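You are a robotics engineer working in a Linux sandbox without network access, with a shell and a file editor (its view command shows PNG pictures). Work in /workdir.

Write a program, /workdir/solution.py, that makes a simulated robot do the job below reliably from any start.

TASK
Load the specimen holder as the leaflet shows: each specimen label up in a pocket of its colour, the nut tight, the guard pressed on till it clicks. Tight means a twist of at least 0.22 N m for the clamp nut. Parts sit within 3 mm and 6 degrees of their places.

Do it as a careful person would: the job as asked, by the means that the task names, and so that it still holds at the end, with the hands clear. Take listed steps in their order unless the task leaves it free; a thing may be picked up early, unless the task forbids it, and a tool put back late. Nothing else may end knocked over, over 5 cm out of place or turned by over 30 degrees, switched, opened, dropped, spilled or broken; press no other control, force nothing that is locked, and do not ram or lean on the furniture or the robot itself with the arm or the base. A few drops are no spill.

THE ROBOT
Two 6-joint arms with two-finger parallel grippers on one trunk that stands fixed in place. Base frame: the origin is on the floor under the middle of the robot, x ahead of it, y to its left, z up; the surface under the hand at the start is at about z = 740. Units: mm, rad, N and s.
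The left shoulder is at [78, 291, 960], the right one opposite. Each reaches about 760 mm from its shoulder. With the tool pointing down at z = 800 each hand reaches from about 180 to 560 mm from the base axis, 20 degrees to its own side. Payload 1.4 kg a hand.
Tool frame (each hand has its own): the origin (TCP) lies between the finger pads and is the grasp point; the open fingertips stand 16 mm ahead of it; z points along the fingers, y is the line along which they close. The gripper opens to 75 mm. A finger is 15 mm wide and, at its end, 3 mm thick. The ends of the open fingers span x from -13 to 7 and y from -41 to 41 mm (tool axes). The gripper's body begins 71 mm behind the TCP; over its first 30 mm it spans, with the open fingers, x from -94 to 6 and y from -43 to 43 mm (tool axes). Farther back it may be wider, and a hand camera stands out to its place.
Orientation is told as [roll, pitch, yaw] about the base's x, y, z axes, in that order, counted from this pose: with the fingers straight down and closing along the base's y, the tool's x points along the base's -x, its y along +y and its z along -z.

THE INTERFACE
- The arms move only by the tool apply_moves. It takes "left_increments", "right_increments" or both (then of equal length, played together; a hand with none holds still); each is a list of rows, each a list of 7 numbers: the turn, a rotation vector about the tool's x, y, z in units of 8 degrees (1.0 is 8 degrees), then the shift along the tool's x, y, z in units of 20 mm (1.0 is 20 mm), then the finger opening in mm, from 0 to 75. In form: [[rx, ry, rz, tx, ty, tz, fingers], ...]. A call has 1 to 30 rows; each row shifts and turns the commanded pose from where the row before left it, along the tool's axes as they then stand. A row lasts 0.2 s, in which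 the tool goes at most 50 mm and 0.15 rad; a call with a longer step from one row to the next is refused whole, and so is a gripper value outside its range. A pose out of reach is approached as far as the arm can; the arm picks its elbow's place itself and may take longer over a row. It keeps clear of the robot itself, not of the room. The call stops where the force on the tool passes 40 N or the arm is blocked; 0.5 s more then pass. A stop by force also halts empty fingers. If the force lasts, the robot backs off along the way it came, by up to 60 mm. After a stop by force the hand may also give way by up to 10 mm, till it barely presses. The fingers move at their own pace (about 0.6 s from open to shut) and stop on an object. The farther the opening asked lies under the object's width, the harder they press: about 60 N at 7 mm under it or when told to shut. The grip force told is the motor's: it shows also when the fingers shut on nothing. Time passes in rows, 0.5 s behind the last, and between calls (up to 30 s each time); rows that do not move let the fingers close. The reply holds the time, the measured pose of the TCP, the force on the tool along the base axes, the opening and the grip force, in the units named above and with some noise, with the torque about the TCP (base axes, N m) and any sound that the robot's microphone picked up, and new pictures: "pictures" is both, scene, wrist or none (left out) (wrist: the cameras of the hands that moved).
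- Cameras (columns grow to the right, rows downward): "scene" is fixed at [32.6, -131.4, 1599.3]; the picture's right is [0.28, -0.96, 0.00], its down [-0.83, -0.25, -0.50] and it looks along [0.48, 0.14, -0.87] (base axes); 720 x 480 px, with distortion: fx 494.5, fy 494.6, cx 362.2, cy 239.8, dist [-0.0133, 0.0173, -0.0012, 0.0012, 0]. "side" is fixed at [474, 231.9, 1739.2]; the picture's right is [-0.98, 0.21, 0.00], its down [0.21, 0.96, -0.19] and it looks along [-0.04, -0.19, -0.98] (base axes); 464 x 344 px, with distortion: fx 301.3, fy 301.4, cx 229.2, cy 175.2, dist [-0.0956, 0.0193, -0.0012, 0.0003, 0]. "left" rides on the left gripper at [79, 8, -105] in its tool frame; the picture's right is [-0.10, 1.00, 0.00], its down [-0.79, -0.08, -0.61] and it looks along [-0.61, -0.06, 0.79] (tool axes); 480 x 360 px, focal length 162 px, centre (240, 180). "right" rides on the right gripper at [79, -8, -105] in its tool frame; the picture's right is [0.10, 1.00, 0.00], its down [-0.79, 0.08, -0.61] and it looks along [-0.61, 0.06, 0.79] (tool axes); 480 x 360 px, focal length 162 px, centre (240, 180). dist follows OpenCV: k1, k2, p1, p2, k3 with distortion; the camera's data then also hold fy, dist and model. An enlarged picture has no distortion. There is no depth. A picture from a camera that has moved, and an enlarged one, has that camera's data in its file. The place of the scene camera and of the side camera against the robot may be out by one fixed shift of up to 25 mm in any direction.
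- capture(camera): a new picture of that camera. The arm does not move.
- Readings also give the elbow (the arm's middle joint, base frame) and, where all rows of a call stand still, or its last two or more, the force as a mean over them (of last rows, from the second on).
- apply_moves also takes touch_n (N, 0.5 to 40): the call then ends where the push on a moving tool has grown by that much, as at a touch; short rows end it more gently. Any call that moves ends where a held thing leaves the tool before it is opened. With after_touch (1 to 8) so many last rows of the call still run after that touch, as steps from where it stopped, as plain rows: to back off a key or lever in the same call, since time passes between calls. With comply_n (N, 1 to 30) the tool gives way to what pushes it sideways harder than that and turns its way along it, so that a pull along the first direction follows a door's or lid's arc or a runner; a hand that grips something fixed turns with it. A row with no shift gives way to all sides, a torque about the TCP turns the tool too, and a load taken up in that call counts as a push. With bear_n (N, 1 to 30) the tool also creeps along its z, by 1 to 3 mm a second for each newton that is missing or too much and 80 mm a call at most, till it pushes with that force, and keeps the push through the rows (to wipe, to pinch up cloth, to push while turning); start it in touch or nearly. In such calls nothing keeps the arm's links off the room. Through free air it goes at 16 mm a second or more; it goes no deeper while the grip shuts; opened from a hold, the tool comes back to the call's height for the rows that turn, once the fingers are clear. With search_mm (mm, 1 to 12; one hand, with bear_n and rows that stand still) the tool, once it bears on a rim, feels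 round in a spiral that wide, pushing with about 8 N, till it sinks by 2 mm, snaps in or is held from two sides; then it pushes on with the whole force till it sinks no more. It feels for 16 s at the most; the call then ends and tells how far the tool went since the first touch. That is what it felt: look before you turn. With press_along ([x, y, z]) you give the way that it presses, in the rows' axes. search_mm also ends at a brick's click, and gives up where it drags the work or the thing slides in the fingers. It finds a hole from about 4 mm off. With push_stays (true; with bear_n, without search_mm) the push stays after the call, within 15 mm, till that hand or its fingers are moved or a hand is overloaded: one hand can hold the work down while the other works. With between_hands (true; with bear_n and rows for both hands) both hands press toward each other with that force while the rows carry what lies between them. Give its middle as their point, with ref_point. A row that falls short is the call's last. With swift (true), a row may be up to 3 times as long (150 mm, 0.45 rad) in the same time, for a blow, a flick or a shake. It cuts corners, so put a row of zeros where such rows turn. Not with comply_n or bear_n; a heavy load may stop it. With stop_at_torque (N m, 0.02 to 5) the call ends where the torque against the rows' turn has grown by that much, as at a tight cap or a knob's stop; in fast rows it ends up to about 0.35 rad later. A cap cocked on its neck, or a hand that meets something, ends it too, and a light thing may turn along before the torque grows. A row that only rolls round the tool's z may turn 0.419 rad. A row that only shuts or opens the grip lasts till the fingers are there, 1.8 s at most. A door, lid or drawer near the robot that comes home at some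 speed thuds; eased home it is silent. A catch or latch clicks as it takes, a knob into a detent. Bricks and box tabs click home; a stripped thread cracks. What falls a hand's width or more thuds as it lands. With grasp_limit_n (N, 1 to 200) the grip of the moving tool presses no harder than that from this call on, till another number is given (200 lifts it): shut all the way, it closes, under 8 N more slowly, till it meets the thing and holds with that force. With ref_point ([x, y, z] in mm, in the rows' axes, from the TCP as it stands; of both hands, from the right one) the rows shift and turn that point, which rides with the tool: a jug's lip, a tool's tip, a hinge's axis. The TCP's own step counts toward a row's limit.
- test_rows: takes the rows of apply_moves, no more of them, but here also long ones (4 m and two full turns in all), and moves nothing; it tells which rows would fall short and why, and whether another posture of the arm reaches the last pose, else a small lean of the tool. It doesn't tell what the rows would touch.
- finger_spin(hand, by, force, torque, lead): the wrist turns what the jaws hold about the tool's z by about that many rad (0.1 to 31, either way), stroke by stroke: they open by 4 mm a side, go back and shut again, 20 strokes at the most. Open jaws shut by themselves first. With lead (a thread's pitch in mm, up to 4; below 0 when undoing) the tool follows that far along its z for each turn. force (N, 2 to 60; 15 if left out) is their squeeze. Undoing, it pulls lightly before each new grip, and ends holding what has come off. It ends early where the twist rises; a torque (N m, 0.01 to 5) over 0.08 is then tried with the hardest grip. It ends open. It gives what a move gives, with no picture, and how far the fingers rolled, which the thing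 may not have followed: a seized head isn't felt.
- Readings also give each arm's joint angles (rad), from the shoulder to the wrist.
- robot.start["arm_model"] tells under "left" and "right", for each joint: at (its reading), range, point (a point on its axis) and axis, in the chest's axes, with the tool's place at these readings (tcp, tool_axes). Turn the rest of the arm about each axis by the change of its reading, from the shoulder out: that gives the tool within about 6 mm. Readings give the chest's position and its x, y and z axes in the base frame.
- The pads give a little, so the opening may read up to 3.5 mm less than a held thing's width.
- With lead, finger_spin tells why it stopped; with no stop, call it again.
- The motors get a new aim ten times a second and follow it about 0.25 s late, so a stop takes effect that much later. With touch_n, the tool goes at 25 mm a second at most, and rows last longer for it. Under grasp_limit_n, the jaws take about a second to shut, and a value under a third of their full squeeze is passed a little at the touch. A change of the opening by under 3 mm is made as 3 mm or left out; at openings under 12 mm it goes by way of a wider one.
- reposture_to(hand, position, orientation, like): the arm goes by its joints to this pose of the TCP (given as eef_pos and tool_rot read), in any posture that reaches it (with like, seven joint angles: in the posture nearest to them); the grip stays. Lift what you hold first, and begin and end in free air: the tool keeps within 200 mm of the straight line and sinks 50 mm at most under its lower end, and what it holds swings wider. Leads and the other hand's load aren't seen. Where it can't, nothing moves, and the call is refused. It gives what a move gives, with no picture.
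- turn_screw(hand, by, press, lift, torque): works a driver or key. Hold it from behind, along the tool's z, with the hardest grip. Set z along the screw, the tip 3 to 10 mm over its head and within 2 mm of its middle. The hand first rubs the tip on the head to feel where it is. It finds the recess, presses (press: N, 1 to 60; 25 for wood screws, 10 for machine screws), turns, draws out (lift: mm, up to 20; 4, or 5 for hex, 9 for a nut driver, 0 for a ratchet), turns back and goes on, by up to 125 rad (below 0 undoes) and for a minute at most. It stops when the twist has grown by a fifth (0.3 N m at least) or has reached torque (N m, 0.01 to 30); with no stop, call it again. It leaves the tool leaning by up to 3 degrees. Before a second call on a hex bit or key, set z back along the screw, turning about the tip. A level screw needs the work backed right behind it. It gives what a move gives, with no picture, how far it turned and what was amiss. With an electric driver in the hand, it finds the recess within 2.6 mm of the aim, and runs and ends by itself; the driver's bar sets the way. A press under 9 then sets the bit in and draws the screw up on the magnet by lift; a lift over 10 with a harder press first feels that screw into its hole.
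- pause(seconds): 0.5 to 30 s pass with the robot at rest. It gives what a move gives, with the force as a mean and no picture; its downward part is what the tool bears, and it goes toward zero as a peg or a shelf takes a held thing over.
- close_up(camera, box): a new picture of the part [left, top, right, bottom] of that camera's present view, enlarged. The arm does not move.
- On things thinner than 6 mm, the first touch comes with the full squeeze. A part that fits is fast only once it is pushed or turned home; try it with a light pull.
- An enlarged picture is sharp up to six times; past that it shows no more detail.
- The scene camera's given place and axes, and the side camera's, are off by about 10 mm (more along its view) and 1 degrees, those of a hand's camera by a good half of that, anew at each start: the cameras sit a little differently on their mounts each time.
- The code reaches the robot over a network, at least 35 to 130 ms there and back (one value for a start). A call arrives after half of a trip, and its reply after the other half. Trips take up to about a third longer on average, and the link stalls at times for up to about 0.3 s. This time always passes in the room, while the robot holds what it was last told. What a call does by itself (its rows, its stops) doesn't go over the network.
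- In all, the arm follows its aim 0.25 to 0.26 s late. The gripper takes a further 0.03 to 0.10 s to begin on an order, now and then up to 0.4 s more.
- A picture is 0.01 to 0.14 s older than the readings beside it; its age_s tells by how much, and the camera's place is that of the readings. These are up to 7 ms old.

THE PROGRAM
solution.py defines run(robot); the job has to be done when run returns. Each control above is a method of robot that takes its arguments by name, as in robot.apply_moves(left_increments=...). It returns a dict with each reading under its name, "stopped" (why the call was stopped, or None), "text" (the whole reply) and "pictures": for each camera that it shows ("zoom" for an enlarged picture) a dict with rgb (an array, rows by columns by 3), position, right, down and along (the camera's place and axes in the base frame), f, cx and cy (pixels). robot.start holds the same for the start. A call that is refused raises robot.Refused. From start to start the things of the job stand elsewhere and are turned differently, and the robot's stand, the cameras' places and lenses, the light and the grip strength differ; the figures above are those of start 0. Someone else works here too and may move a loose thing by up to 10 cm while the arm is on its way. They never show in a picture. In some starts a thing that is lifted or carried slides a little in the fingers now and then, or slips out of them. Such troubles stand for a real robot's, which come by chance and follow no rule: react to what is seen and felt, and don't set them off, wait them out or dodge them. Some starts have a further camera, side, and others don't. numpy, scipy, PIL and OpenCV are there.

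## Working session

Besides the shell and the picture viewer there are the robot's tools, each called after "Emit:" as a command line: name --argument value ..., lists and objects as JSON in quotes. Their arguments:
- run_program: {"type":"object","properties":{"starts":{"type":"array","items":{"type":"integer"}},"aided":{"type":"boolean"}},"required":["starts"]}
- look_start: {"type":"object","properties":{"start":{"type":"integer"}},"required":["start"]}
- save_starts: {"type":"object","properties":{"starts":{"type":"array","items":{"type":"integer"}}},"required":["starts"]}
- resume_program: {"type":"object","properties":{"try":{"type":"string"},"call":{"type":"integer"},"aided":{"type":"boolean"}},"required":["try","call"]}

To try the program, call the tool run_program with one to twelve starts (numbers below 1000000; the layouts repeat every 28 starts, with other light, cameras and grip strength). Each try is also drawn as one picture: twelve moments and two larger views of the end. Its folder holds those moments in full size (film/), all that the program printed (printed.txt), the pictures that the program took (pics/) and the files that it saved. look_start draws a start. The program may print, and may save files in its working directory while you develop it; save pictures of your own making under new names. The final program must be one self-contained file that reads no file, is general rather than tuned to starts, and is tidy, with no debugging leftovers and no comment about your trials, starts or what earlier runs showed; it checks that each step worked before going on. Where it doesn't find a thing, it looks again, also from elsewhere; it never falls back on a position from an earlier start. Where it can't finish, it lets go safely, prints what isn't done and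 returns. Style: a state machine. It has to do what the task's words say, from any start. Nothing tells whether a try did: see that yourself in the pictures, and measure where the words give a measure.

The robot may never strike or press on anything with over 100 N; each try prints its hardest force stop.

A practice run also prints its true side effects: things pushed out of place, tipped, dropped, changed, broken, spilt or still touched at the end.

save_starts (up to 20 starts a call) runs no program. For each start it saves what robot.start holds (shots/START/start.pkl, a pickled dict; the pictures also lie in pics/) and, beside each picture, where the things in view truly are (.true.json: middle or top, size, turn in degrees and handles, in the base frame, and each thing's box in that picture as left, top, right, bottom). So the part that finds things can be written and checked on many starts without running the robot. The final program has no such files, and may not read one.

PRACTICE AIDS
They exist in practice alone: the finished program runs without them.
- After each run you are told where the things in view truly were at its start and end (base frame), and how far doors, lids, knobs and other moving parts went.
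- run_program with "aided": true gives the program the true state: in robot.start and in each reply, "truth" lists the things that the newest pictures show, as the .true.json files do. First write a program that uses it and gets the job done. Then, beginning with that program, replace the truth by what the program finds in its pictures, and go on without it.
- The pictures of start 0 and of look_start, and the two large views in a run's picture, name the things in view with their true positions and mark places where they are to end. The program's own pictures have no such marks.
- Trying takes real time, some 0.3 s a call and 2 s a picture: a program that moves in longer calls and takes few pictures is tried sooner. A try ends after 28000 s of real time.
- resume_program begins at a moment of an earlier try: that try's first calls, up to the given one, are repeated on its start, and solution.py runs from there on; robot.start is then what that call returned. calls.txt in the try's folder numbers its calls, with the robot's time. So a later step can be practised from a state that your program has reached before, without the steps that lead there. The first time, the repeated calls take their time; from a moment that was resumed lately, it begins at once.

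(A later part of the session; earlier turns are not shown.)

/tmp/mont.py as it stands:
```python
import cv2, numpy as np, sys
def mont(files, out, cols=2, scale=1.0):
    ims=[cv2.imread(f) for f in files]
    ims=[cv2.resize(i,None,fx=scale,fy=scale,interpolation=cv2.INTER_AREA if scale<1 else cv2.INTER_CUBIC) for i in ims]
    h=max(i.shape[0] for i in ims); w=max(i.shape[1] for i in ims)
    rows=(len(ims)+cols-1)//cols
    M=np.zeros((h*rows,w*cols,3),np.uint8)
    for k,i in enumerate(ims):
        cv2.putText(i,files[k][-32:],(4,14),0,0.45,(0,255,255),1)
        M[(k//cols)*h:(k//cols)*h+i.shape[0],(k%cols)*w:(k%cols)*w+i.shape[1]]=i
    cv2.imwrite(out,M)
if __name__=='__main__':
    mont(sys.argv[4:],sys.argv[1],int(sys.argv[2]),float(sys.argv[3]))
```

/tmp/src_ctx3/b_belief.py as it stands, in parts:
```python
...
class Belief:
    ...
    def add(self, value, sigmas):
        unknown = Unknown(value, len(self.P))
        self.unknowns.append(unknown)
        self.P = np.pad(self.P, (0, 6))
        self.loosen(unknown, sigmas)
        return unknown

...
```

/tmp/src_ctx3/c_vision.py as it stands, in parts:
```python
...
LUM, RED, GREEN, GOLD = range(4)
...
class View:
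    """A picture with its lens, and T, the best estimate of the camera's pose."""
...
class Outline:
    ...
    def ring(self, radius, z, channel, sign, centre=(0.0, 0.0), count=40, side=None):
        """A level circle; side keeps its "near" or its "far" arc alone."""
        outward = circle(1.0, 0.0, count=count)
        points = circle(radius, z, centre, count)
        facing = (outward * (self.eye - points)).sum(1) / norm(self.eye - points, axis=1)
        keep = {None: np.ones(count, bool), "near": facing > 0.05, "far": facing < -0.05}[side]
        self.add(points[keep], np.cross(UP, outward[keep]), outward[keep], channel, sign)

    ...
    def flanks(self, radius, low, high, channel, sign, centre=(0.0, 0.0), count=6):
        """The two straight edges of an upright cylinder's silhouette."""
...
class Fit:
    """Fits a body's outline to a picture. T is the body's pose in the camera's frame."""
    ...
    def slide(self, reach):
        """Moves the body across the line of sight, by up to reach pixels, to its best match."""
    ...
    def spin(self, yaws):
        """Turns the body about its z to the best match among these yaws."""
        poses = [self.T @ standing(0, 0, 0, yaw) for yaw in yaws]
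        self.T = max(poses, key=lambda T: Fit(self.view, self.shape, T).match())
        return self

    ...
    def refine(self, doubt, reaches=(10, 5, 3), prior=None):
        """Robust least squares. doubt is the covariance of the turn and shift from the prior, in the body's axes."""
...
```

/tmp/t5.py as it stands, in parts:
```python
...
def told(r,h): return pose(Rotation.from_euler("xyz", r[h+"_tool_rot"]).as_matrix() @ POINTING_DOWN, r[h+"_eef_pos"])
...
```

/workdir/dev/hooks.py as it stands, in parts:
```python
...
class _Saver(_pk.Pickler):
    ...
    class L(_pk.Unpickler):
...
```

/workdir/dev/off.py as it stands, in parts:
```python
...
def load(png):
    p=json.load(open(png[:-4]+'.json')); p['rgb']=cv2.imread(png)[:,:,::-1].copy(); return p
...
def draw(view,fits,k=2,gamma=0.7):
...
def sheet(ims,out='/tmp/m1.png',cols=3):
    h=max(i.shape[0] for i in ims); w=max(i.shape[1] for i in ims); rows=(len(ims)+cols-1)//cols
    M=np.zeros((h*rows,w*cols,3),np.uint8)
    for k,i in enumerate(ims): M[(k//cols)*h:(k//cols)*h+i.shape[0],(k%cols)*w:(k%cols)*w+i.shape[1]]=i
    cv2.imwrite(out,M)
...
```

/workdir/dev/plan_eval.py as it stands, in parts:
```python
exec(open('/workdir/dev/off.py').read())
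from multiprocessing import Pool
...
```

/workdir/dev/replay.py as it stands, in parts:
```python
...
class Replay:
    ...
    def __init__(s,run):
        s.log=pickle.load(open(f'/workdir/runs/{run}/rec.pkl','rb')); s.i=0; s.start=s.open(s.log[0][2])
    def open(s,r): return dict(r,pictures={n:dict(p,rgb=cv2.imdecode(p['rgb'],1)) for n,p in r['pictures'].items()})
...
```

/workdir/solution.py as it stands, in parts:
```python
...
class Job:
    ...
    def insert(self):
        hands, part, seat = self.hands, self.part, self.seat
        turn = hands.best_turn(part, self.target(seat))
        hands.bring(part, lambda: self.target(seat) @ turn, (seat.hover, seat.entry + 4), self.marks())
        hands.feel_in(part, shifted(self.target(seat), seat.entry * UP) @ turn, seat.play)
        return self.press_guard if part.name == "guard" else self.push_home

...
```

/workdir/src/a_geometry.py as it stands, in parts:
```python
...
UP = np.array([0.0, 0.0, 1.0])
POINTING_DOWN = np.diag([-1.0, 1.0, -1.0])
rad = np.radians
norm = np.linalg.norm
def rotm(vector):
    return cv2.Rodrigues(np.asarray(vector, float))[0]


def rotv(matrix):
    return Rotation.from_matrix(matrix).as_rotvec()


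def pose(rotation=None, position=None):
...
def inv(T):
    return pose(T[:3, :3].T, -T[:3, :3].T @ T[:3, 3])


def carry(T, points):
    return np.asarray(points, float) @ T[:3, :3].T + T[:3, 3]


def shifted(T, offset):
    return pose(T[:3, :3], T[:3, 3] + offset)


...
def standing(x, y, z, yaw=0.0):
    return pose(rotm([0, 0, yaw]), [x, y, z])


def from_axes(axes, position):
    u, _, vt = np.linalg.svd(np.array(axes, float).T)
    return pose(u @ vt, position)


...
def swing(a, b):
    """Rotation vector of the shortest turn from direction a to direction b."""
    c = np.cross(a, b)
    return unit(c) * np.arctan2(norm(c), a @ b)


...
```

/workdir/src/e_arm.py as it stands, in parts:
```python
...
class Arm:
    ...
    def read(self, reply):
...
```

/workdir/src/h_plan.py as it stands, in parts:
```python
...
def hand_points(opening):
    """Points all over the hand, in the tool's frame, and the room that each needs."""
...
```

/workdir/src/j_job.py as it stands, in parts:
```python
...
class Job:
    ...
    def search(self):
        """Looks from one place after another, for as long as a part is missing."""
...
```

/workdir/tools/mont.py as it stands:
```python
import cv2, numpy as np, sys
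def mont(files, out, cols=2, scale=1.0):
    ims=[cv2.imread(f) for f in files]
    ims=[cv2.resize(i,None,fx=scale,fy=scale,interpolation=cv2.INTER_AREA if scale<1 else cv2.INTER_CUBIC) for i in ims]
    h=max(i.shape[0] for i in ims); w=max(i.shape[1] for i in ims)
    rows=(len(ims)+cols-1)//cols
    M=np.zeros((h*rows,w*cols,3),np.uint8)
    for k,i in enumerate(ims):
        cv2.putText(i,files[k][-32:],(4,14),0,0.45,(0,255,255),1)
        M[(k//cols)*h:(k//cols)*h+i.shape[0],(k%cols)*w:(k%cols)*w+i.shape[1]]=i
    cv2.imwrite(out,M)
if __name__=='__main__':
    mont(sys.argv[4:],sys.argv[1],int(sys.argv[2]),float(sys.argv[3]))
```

Emit:
run_program --starts '[0]'

```text
start 0: the program ran to its end; ended at 77 s after 62 calls; force stops 0; side effects: none; picture: runs/025_start0/film.png
truly, at the start (base frame, mm): loading plate middle [573.0, -61.0, 753.0], turned -127.0 degrees; holder disc middle [743.0, 151.0, 774.0], turned -124.0 degrees; black specimen middle [368.0, -256.0, 752.0], turned -120.0 degrees; green specimen middle [529.0, -286.0, 752.0], turned 58.0 degrees; red specimen middle [504.0, 122.0, 752.0], turned 43.0 degrees; black specimen middle [342.0, -158.0, 752.0], turned 136.0 degrees; green specimen middle [261.0, -76.0, 752.0], turned 118.0 degrees; red specimen middle [378.0, 16.0, 752.0], turned -1.0 degrees; pressure plate middle [584.0, 265.0, 749.0], turned 107.0 degrees; clamp nut middle [395.0, -131.0, 747.0], turned 135.0 degrees; thread guard middle [431.0, 154.0, 750.0], turned -151.0 degrees; black plug middle [206.0, -238.0, 747.0], turned 45.0 degrees; red plug middle [146.0, -151.0, 747.0], turned 45.0 degrees; blue plug middle [221.0, -296.0, 747.0], turned 45.0 degrees; rectifier middle [311.0, -431.0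, 791.0], turned -135.0 degrees
truly, at the end (base frame, mm): loading plate middle [573.0, -61.0, 753.0], turned -127.0 degrees; holder disc middle [787.0, 128.0, 774.0], turned -124.0 degrees; black specimen middle [368.0, -256.0, 752.0], turned -120.0 degrees; green specimen middle [529.0, -286.0, 752.0], turned 58.0 degrees; red specimen middle [504.0, 122.0, 752.0], turned 43.0 degrees; black specimen middle [342.0, -158.0, 752.0], turned 136.0 degrees; green specimen middle [261.0, -76.0, 752.0], turned 118.0 degrees; red specimen middle [378.0, 16.0, 752.0], turned -1.0 degrees; pressure plate middle [584.0, 265.0, 749.0], turned 107.0 degrees; clamp nut middle [395.0, -131.0, 747.0], turned 135.0 degrees; thread guard middle [431.0, 154.0, 750.0], turned -151.0 degrees; rectifier middle [311.0, -431.0, 791.0], turned -135.0 degrees; blue plug middle [221.0, -296.0, 747.0], turned 45.0 degrees; black plug middle [206.0, -238.0, 747.0], turned 45.0 degrees; red plug middle [146.0, -151.0, 747.0], turned 45.0 degrees; hull cell middle [152.0, -562.0, 811.0], turned -135.0 degrees
Keys ['stopped', 'text', 'right hand would fall short', 'pictures']
Not done: disc, black, black, green, green, red, red, pressure plate, nut, guard
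calls 62 t 76 cpu 13
```

```bash
cd /workdir && cat > /tmp/t6.py <<'E'
exec(open('/workdir/dev/off.py').read())
run='025_start0'; L=pickle.load(open(f'runs/{run}/rec.pkl','rb'))
for n,q,aim,E in pickle.load(open(f'runs/{run}/far.pkl','rb')):
    p=L[n][2]['pictures']['zoom']; v=View(dict(p,rgb=cv2.imdecode(p['rgb'],1)),np.array([170,168,155.]))
    best=None
    for T0 in (E,E@standing(0,0,0)@pose(position=(inv(v.told@E)[:3,:3]@[44,-23,0]))):
      for a in np.arange(-0.1,0.11,0.05):
        fit=Fit(v,disc_shape,pose(rotm([a,0,0]))@T0).slide(50).refine(np.diag([.08,.08,.08,15,15,15])**2,(25,12,6,4,3))
        if best is None or fit.support>best.support: best=fit
    W=v.told@best.T
    print(n,'sup %.2f'%best.support,'age',p.get('age_s'),'q',q[1:4],'aim-q',((aim-q)*1000)[1:4].round(),'disc by told',W[:3,3].round(1),'lean',np.degrees(swing(W[:3,2],UP))[:2].round(1))
for h,az,tilt,y,xs,Bs,t in pickle.load(open(f'runs/{run}/body.pkl','rb')):
    print(h,az,tilt,y,t[:230].replace('\n',' '))
E
python /tmp/t6.py; python tools/mont.py /tmp/m.jpg 4 0.45 $(ls runs/025_start0/o*.jpg | tail -16 | awk 'NR%2==1')
```

```text
Traceback (most recent call last):
  File "/tmp/t6.py", line 4, in <module>
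    p=L[n][2]['pictures']['zoom']; v=View(dict(p,rgb=cv2.imdecode(p['rgb'],1)),np.array([170,168,155.]))
                                     ~~~~^^^^^^^^^^^^^^^^^^^^^^^^^^^^^^^^^^^^^^^^^^^^^^^^^^^^^^^^^^^^^^^
  File "/workdir/src/c_vision.py", line 24, in __init__
    self.gx = cv2.Sobel(self.smooth, cv2.CV_32F, 1, 0) / 8
              ~~~~~~~~~^^^^^^^^^^^^^^^^^^^^^^^^^^^^^^^
cv2.error: OpenCV(4.12.0) /io/opencv/modules/imgproc/src/filter.simd.hpp:3096: error: (-213:The function/feature is not implemented) Unsupported combination of buffer format (=30), and destination format (=29) in function 'getLinearColumnFilter'
```

View /tmp/m.jpg

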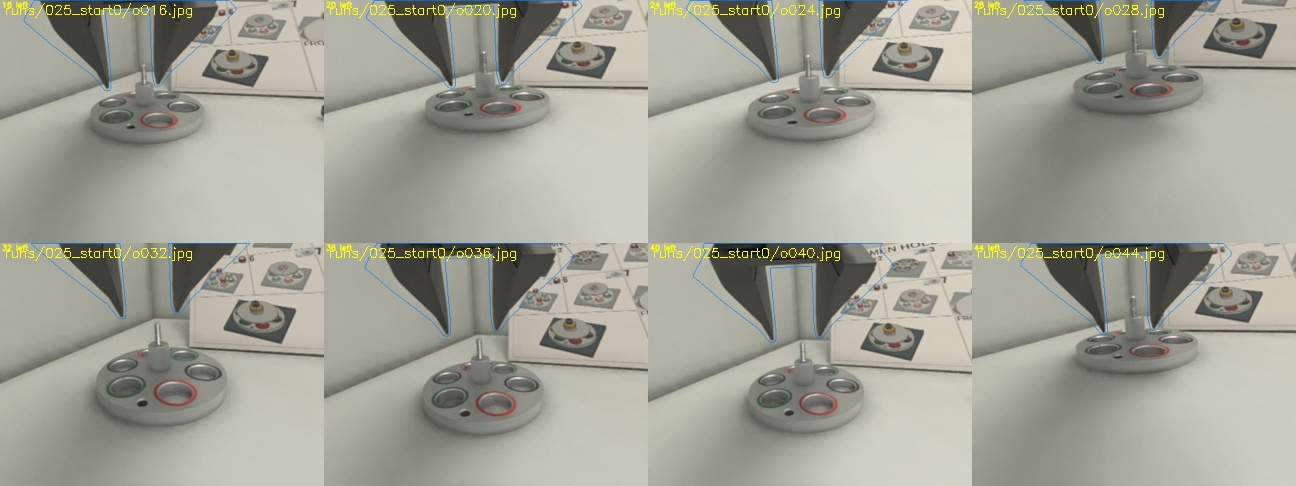

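```bash
cd /workdir && sed -i 's/np.array(\[170,168,155.\])/np.array([170,168,155.],np.float32)/' /tmp/t6.py && python /tmp/t6.py
```

```text
16 sup 0.84 age 0.053 q [1.28 0.55 0.39] aim-q [ 52. -78.  45.] disc by told [815.5 113.2 791.8] lean [1.1 8. ]
18 sup 0.90 age 0.052 q [1.28 0.54 0.38] aim-q [ 52. -68.  48.] disc by told [802.7 116.7 758.4] lean [0.1 4.1]
20 sup 0.77 age 0.046 q [1.32 0.63 0.28] aim-q [ 40. -17. -16.] disc by told [797.8 116.4 757. ] lean [0.4 4.3]
22 sup 0.75 age 0.031 q [1.33 0.63 0.28] aim-q [ 40. -18. -14.] disc by told [797.8 116.5 757.1] lean [0.4 4.3]
24 sup 0.79 age 0.025 q [1.24 0.75 0.22] aim-q [-33.   5. -28.] disc by told [797.6 117.7 761.2] lean [0.1 4.4]
26 sup 0.79 age 0.044 q [1.24 0.75 0.22] aim-q [-32.   3. -27.] disc by told [797.5 117.8 761.1] lean [0.1 4.3]
28 sup 0.80 age 0.046 q [1.13 0.99 0.08] aim-q [-43.   9. -23.] disc by told [796.3 118.3 762.6] lean [0.2 4.5]
30 sup 0.78 age 0.022 q [1.13 1.   0.08] aim-q [-41.   7. -21.] disc by told [796.2 118.4 762.5] lean [0.2 4.5]
32 sup 0.92 age 0.024 q [1.17 0.76 0.28] aim-q [ 42. -40.  34.] disc by told [797.7 118.4 757.9] lean [-0.  4.]
34 sup 0.92 age 0.043 q [1.17 0.76 0.28] aim-q [ 42. -40.  34.] disc by told [797.6 118.5 758. ] lean [-0.  4.]
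36 sup 0.91 age 0.036 q [1.25 0.6  0.35] aim-q [ 39. -35.  33.] disc by told [800.4 118.2 757.9] lean [-0.  4.]
38 sup 0.91 age 0.032 q [1.25 0.6  0.35] aim-q [ 39. -34.  33.] disc by told [800.3 118.2 757.9] lean [-0.  4.]
40 sup 0.88 age 0.026 q [1.3  0.51 0.4 ] aim-q [ 39. -43.  38.] disc by told [805.3 119.8 758.5] lean [0.  4.1]
42 sup 0.89 age 0.032 q [1.3  0.51 0.4 ] aim-q [ 38. -41.  38.] disc by told [805.2 119.8 758.4] lean [-0.  4.]
44 sup 0.73 age 0.036 q [1.35 0.58 0.31] aim-q [ 13.  28. -43.] disc by told [800.3 121.4 757.3] lean [0.2 4.4]
46 sup 0.74 age 0.031 q [1.36 0.58 0.31] aim-q [ 12.  28. -43.] disc by told [800.3 121.4 757.2] lean [0.2 4.4]
right 0 0 -120 right hand would fall short: row 23, 24 (row 23: the arm would meet the robot's body; short by 9.0 mm and 0.0 rad; no clear posture reaches the last pose from here; it does with the tool turned by [0.0, 0.524, 0.0] rad about the b
right 90 0 -120 right hand would fall short: row 16, 17, 18, 19, 20, 21, 22, 23, 24 (row 16: the arm would meet the robot's body; short by 10.0 mm and 0.0 rad; no clear posture reaches the last pose from here)
right 45 0 -120 right hand would fall short: row 17, 18, 19, 20, 21, 22, 23, 24 (row 17: the arm would meet the robot's body; short by 4.0 mm and 0.0 rad; no clear posture reaches the last pose from here)
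right 90 20 -120 right hand would fall short: row 16, 17, 18, 19, 20, 21, 22, 23, 24 (row 16: the arm would meet the robot's body; short by 10.0 mm and 0.0 rad; no clear posture reaches the last pose from here)
right 110 30 -120 right hand would fall short: row 14, 15, 16, 17, 18, 19, 20, 21, 22, 23, 24 (row 14: the arm would meet the robot's body; short by 5.0 mm and 0.0 rad; no clear posture reaches the last pose from here)
right 140 45 -120 right hand would fall short: row 1, 2, 3, 4, 5, 6, 7, 8, 9, 10, 11, 12, 13, 14, 15, 16, 17, 18, 19, 20, 21, 22, 23, 24 (row 1: joint 6 at its end (1 is at the shoulder); short by 14.0 mm and 0.175 rad; no clear posture reaches the
right 120 15 -120 right hand would fall short: row 12, 13, 14, 15, 16, 17, 18, 19, 20, 21, 22, 23, 24 (row 12: the arm would meet the robot's body; short by 4.0 mm and 0.0 rad; no clear posture reaches the last pose from here)
right 140 25 -60 right hand would fall short: row 13, 14, 15, 16, 17, 18, 19, 20, 21, 22, 23, 24 (row 13: the arm would meet the robot's body; short by 5.0 mm and 0.0 rad; no clear posture reaches the last pose from here)
right 90 0 0 right hand would fall short: row 16, 17, 18, 19, 20, 21, 22, 23, 24 (row 16: the arm would meet the robot's body; short by 10.0 mm and 0.0 rad; no clear posture reaches the last pose from here)
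right 140 45 0 right hand would fall short: row 17, 18, 19, 20, 21, 22, 23, 24 (row 17: the arm would meet the robot's body; short by 6.0 mm and 0.0 rad; no clear posture reaches the last pose from here)
left 200 40 -120 left hand would fall short: row 1, 2, 3, 18, 19, 20, 21, 22, 23, 24 (row 1: joint 4 at its end (1 is at the shoulder); short by 59.0 mm and 0.384 rad; no clear posture reaches the last pose from here)
left 270 0 -120 left hand would fall short: row 1, 2, 18, 19, 20, 21, 22, 23, 24 (row 1: joint 4 at its end (1 is at the shoulder); short by 50.0 mm and 0.175 rad; no clear posture reaches the last pose from here)
left 270 25 -120 left hand would fall short: row 18, 19, 20, 21, 22, 23, 24 (row 18: the arm would meet the robot's body; short by 10.0 mm and 0.0 rad; no clear posture reaches the last pose from here)
left 240 30 -120 left hand would fall short: row 16, 17, 18, 19, 20, 21, 22, 23, 24 (row 16: the arm would meet the robot's body; short by 10.0 mm and 0.0 rad; no clear posture reaches the last pose from here)
left 220 45 -120 left hand would fall short: row 18, 19, 20, 21, 22, 23, 24 (row 18: the arm would meet the robot's body; short by 4.0 mm and 0.0 rad; no clear posture reaches the last pose from here)
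```

```bash
cd /workdir && cat > /tmp/t7.py <<'E'
exec(open('/workdir/dev/off.py').read())
import re
P=hand_points(60)[0]; n=len(P)//10; body=P[:-n]
D=[]
for h,az,tilt,y,xs,Bs,t in pickle.load(open('runs/025_start0/body.pkl','rb')):
    rows=[int(x) for x in re.search(r'short: row ([\d, ]+) \(',t).group(1).split(',')]
    rows=[r for r in rows if r>5]
    if rows[0]==6: continue
    m=re.search(r"body; short by ([\d.]+)",t); s=float(m.group(1)) if m else 5
    D.append((h,az,tilt,shifted(Bs[rows[0]-1],[min(s,8),0,0])))
for Z in (800,830,850,870,890):
  for X in (110,130,150):
    d=[]
    for h,az,tilt,T in D:
        p=carry(T,body); d.append(np.hypot(np.maximum(p[:,0]-X,0),np.maximum(np.maximum(Z-p[:,2],p[:,2]-900),0)).min())
    print(Z,X,np.array(d).round().astype(int),np.std(d).round(1))
print([(az,tilt,int(T[0,3])) for h,az,tilt,T in D])
# picture's told pose against the last reading
for run in ('025_start0','024_start0','024_start2','024_start10'):
    L=pickle.load(open(f'runs/{run}/rec.pkl','rb')); M={}; last={}; o=[]
    for i,(n,k,r) in enumerate(L):
        for h in ('left','right'):
            if h+'_eef_pos' in r: last[h]=pose(Rotation.from_euler('xyz',r[h+'_tool_rot']).as_matrix()@POINTING_DOWN,r[h+'_eef_pos'])
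        if i==0:
            for h in last: p=r['pictures'][h]; M[h]=inv(last[h])@from_axes([p['right'],p['down'],p['along']],p['position'])
        if n=='close_up' and k['camera'] in last:
            p=r['pictures']['zoom']; h=k['camera']; T=from_axes([p['right'],p['down'],p['along']],p['position'])@inv(M[h]); E=inv(last[h])@T
            o.append((i,norm(E[:3,3]),np.degrees(norm(rotv(E[:3,:3])))))
    o=np.array(o); print(run,'pct',np.percentile(o[:,1],[50,90]),np.percentile(o[:,2],[50,90]),'worst',[(int(a),round(b,1),round(c,2)) for a,b,c in sorted(o.tolist(),key=lambda x:-x[1])[:6]])
E
python /tmp/t7.py
```

```text
800 110 [54 50 53 50 56 58 63 50 59 60 31 34 42 49] 9.0
800 130 [34 30 33 30 36 38 43 30 39 40 11 14 22 29] 9.0
800 150 [14 10 13 10 16 18 23 10 19 20  0  0  2  9] 7.0
830 110 [54 52 55 50 56 58 63 52 59 60 34 34 42 49] 8.6
830 130 [34 33 36 30 36 38 43 33 39 40 17 14 22 29] 8.2
830 150 [14 17 19 10 16 18 23 17 19 20  9  0  2  9] 6.5
850 110 [54 60 63 51 56 60 63 60 59 60 46 34 42 49] 8.3
850 130 [34 45 47 31 36 41 43 45 39 40 34 15 22 29] 8.9
850 150 [14 33 29 13 16 23 23 33 19 20 14  5  2  9] 9.3
870 110 [55 73 70 58 59 67 67 73 61 62 55 42 47 51] 9.2
870 130 [36 54 50 42 41 51 49 54 42 43 36 28 31 32] 8.4
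870 150 [18 35 31 31 26 34 31 35 24 24 18 15 19 17] 6.9
890 110 [62 79 76 70 69 76 75 79 68 66 61 56 59 60] 7.6
890 130 [46 60 58 53 54 56 56 60 52 47 41 37 43 44] 7.2
890 150 [28 40 42 33 38 37 38 40 35 29 21 17 24 26] 7.6
[(0, 0, 170), (90, 0, 226), (45, 0, 214), (90, 20, 226), (110, 30, 240), (120, 15, 255), (140, 25, 250), (90, 0, 226), (140, 45, 221), (200, 40, 213), (270, 0, 207), (270, 25, 210), (240, 30, 228), (220, 45, 211)]
025_start0 pct [0.7  0.84] [0.12 0.17] worst [(16, 1.2, 0.14), (42, 0.9, 0.12), (44, 0.8, 0.17), (40, 0.8, 0.08), (30, 0.8, 0.08), (28, 0.8, 0.08)]
024_start0 pct [1.05 2.21] [0.12 0.23] worst [(45, 3.0, 0.27), (27, 2.1, 0.22), (36, 1.3, 0.19), (54, 1.1, 0.13), (56, 1.1, 0.11), (47, 1.0, 0.11)]
024_start2 pct [0.89 1.37] [0.13 0.16] worst [(385, 1.9, 0.12), (119, 1.8, 0.13), (121, 1.7, 0.15), (285, 1.6, 0.09), (383, 1.6, 0.16), (295, 1.5, 0.14)]
024_start10 pct [0.64 0.79] [0.13 0.16] worst [(74, 0.8, 0.16), (76, 0.8, 0.14), (22, 0.7, 0.04), (48, 0.7, 0.09), (20, 0.6, 0.16), (46, 0.6, 0.13)]
```

```bash
cd /workdir && grep -h PICK runs/024_start2/log.txt runs/024_start6/log.txt | head -24 | cut -c1-120; awk '/reach_nut/{f=1} f' runs/024_start2/log.txt | grep -v "sup\|settle" | cut -c1-170 | head -50; cat > /tmp/t8.py <<'E'
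import sys,io,os,contextlib,pickle
sys.path.insert(0,'/workdir/dev'); from replay import Replay
import numpy as np
run='024_start6'
g={}; f=f'/workdir/runs/{run}/solution.py'; exec(compile(open(f).read(),f,'exec'),g); g['_D']['save']=False; W=g['World']; old=W.measure; out=[]
def measure(self,view,part,*a,**k):
    r=old(self,view,part,*a,**k)
    if part.name=='nut':
        p=[p for n,k,r in self.robot.log[-1:] for p in r['pictures'].values()][0]
        out.append((self.robot.n,dict(p,rgb=view.rgb),view.white,view.hidden,g['_D']['last'].T))
    return r
W.measure=measure; os.makedirs('/tmp/rp',exist_ok=True); os.chdir('/tmp/rp')
with contextlib.redirect_stdout(io.StringIO()): g['run'](Replay(run))
pickle.dump(out,open('/workdir/dev/nuts6.pkl','wb')); print([o[0] for o in out])
E
python /tmp/t8.py
```

```text
PICK disc [567.9 288.8] left grip (26, 22) tilt 15 az 40 cost 1.7 final True t 29
PICK black [ 574.2 -176.8] right grip (30, 12.5) tilt 30 az 320 cost 3.9 final True t 68
PICK black [ 472.2 -123.4] left grip (30, 12.5) tilt 30 az 320 cost 3.7 final True t 112
PICK green [370.2  25.7] left grip (30, 12.5) tilt 15 az 320 cost 0.8 final True t 156
PICK green [642.  153.8] left grip (30, 12.5) tilt 30 az 350 cost 4.9 final True t 190
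PICK red [ 461.7 -272.3] right grip (30, 12.5) tilt 30 az 270 cost 6.7 final True t 220
PICK red [638.9  55.7] left grip (30, 12.5) tilt 35 az 330 cost 9.1 final True t 269
PICK pressure plate [392.9 272.2] left grip (40, 8) tilt 15 az 10 cost 1.0 final True t 316
PICK nut [299.1  14.2] left grip (41, 2.5) tilt 15 az 310 cost 0.9 final True t 370
PICK nut [332.8  14.2] left grip (41, 2.5) tilt 15 az 320 cost 0.9 final True t 397
PICK nut [497.1  71.2] left grip (41, 4.0) tilt 15 az 70 cost 0.0 final True t 451
PICK guard [ 299.1 -191.8] left grip (24, 6) tilt 35 az 240 cost 5.6 final True t 754
PICK disc [686.9 -36.9] right grip (26, 22) tilt 45 az 20 cost 8.9 final True t 36
PICK black [ 331.7 -153.8] right grip (30, 12.5) tilt 15 az 30 cost 0.9 final True t 87
PICK black [420.6 -19.4] right grip (30, 12.5) tilt 15 az 40 cost 1.3 final True t 122
PICK green [ 541.3 -283.6] right grip (30, 12.5) tilt 15 az 320 cost 2.3 final True t 158
PICK green [ 340.9 -269.1] right grip (30, 12.5) tilt 10 az 10 cost 1.7 final True t 205
PICK red [ 417.3 -463.8] right grip (30, 12.5) tilt 35 az 260 cost 8.1 final True t 242
PICK red [ 352.5 -348.9] right grip (30, 12.5) tilt 10 az 10 cost 2.3 final True t 278
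PICK pressure plate [540.  121.7] right grip (40, 8) tilt 35 az 40 cost 5.3 final True t 317
PICK nut [ 189.  -119.1] left grip (41, 2.5) tilt 40 az 200 cost 8.2 final True t 354
PICK nut [ 189.9 -119.6] left grip (41, 2.5) tilt 40 az 200 cost 14.3 final True t 386
PICK nut [ 189.8 -119.7] right grip (41, 2.5) tilt 45 az 140 cost 17.7 final True t 421
PICK nut [ 189.9 -119.4] left grip (41, 2.5) tilt 35 az 200 cost 19.7 final False t 453
== reach_nut [230] t 451
PICK nut [497.1  71.2] left grip (41, 4.0) tilt 15 az 70 cost 0.0 final True t 451
  stroke tilt 15 az [  70.4 -125.6]
  [242] stroke turns 0.54 z 52.8 twists [0.08] last 0.08
  [252] stroke turns 1.09 z 52.3 twists [0.09] last 0.09
  [262] stroke turns 1.63 z 51.7 twists [0.12] last 0.12
  [272] stroke turns 2.17 z 51.0 twists [0.09] last 0.09
  [282] stroke turns 2.72 z 50.3 twists [0.11] last 0.11
  [292] stroke turns 3.26 z 49.6 twists [0.1] last 0.1
  [303] stroke turns 3.81 z 48.9 twists [0.14] last 0.14
  [313] stroke turns 4.35 z 48.2 twists [0.12] last 0.12
  [323] stroke turns 4.89 z 47.6 twists [0.08] last 0.08
  [345] stroke turns 5.44 z 46.8 twists [0.1, 0.08, 0.15, 0.14, 0.13, 0.08, 0.09, 0.1, 0.13, 0.1, 0.14, 0.11, 0.13, 0.11] last 0.11
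  [367] stroke turns 5.98 z 46.1 twists [0.11, 0.11, 0.07, 0.12, 0.11, 0.1, 0.11, 0.11, 0.14, 0.1, 0.08, 0.09, 0.11, 0.09] last 0.09
  [378] stroke turns 6.09 z 46.0 twists [0.22, 0.34] last 0.53
== check_nut [378] t 752
PICK guard [ 299.1 -191.8] left grip (24, 6) tilt 35 az 240 cost 5.6 final True t 754
  [394] pressed (): off [0.7 0.4 2.8] lean 0.5 F [ 0.2 -0.6  3.1]
== press_guard [394] t 786
  [395] press 10: dz -1.4 F [ 1.  -0.9  7.2]
  [396] press 16: dz -2.1 F [-0.2 -0.6 13.5]
  [397] heard: snap
  [397] press 21: dz -3.6 F [ 0.5 -0.8 18.6]
  seated guard [0.3 0.1 0.5] 0.0
== finish [402] t 796
The holder is loaded.
[189, 191, 202, 204, 215, 227, 229, 242, 244, 256, 260, 277, 279, 292, 295]
```

```bash
cd /workdir && cat > /tmp/t9.py <<'E'
exec(open('/workdir/dev/off.py').read())
def make(rc,zb,zt=13.0,sb=0):
  def nut_shape(o):
    a = np.arange(64) * 2 * np.pi / 64 + np.pi / 64
    radial = np.stack([np.cos(a), np.sin(a), 0 * a], 1)
    across = np.cross(UP, radial)
    radius, rise = 19.95 + 0.5 * np.cos(16 * a), -8.0 * np.sin(16 * a)
    tangent = across * radius[:, None] + radial * rise[:, None]
    points = radial * radius[:, None]
    facing = (radial * (o.eye - points)).sum(1) / norm(o.eye - points, axis=1)
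    collar = (radial @ o.eye - rc) * zb > (20.0 - rc) * o.eye[2]
    for keep, z in ((facing < -0.1, zt), ((facing > 0.1) & ~collar, zb)):
        o.add(points[keep] + z * UP, tangent[keep] / 21, radial[keep], GOLD, -1)
    o.add(rc * radial[collar], across[collar], radial[collar], GOLD, -1)
    o.flanks(20.3, zb, zt, GOLD, -1, count=3)
    o.ring(4.25, 14.0, GOLD, sb, count=20)
  return nut_shape
items=[]
for n,p,white,hid,T in pickle.load(open('dev/nuts6.pkl','rb')):
    v=View(p,white); v.hidden=hid; items.append((n,v,T))
def fit(v,T,sh): return Fit(v,sh,T).spin(rad(np.arange(-9,12,3.75))).refine(np.diag([.02,.02,.1,3,3,3])**2,(8,4,3))
for args in ((19.9,3,13,1),(19.9,3,13,0),(17,3),(18,3),(19,3),(17,2.5),(18,2.5),(16,3),(18,3.5)):
    fs=[fit(v,T,make(*args)) for n,v,T in items]; print(args,np.array([f.support for f in fs]),np.mean([f.support for f in fs]).round(3))
sheet([cv2.resize(draw(v,[fit(v,T,make(18,3))],2)[::-1,::-1],None,fx=.6,fy=.6,interpolation=cv2.INTER_AREA) for n,v,T in items if n in (191,204,215,244,260,279)],'/tmp/m1.png')
E
python /tmp/t9.py
```

```text
(19.9, 3, 13, 1) [0.66 0.48 0.58 0.45 0.51 0.62 0.43 0.7  0.52 0.8  0.64 0.64 0.55 0.66 0.78] 0.601
(19.9, 3, 13, 0) [0.65 0.52 0.56 0.56 0.56 0.6  0.55 0.7  0.53 0.8  0.63 0.64 0.57 0.66 0.77] 0.62
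(17, 3) [0.74 0.74 0.73 0.76 0.71 0.76 0.65 0.66 0.43 0.99 0.62 0.74 0.51 0.98 0.95] 0.733
(18, 3) [0.8  0.74 0.8  0.78 0.83 0.76 0.78 0.85 0.69 0.99 0.85 0.9  0.79 0.9  0.95] 0.828
(19, 3) [0.69 0.55 0.67 0.56 0.65 0.65 0.57 0.83 0.56 0.94 0.78 0.77 0.59 0.77 0.85] 0.696
(17, 2.5) [0.67 0.66 0.72 0.68 0.69 0.71 0.62 0.64 0.4  0.98 0.6  0.71 0.52 0.99 0.93] 0.701
(18, 2.5) [0.78 0.74 0.79 0.73 0.75 0.74 0.69 0.81 0.67 0.98 0.81 0.86 0.78 0.95 0.94] 0.802
(16, 3) [0.69 0.6  0.73 0.69 0.71 0.76 0.65 0.76 0.41 0.99 0.71 0.81 0.6  1.   0.95] 0.738
(18, 3.5) [0.83 0.78 0.84 0.79 0.86 0.79 0.75 0.86 0.72 0.99 0.85 0.89 0.84 0.88 0.95] 0.84
```

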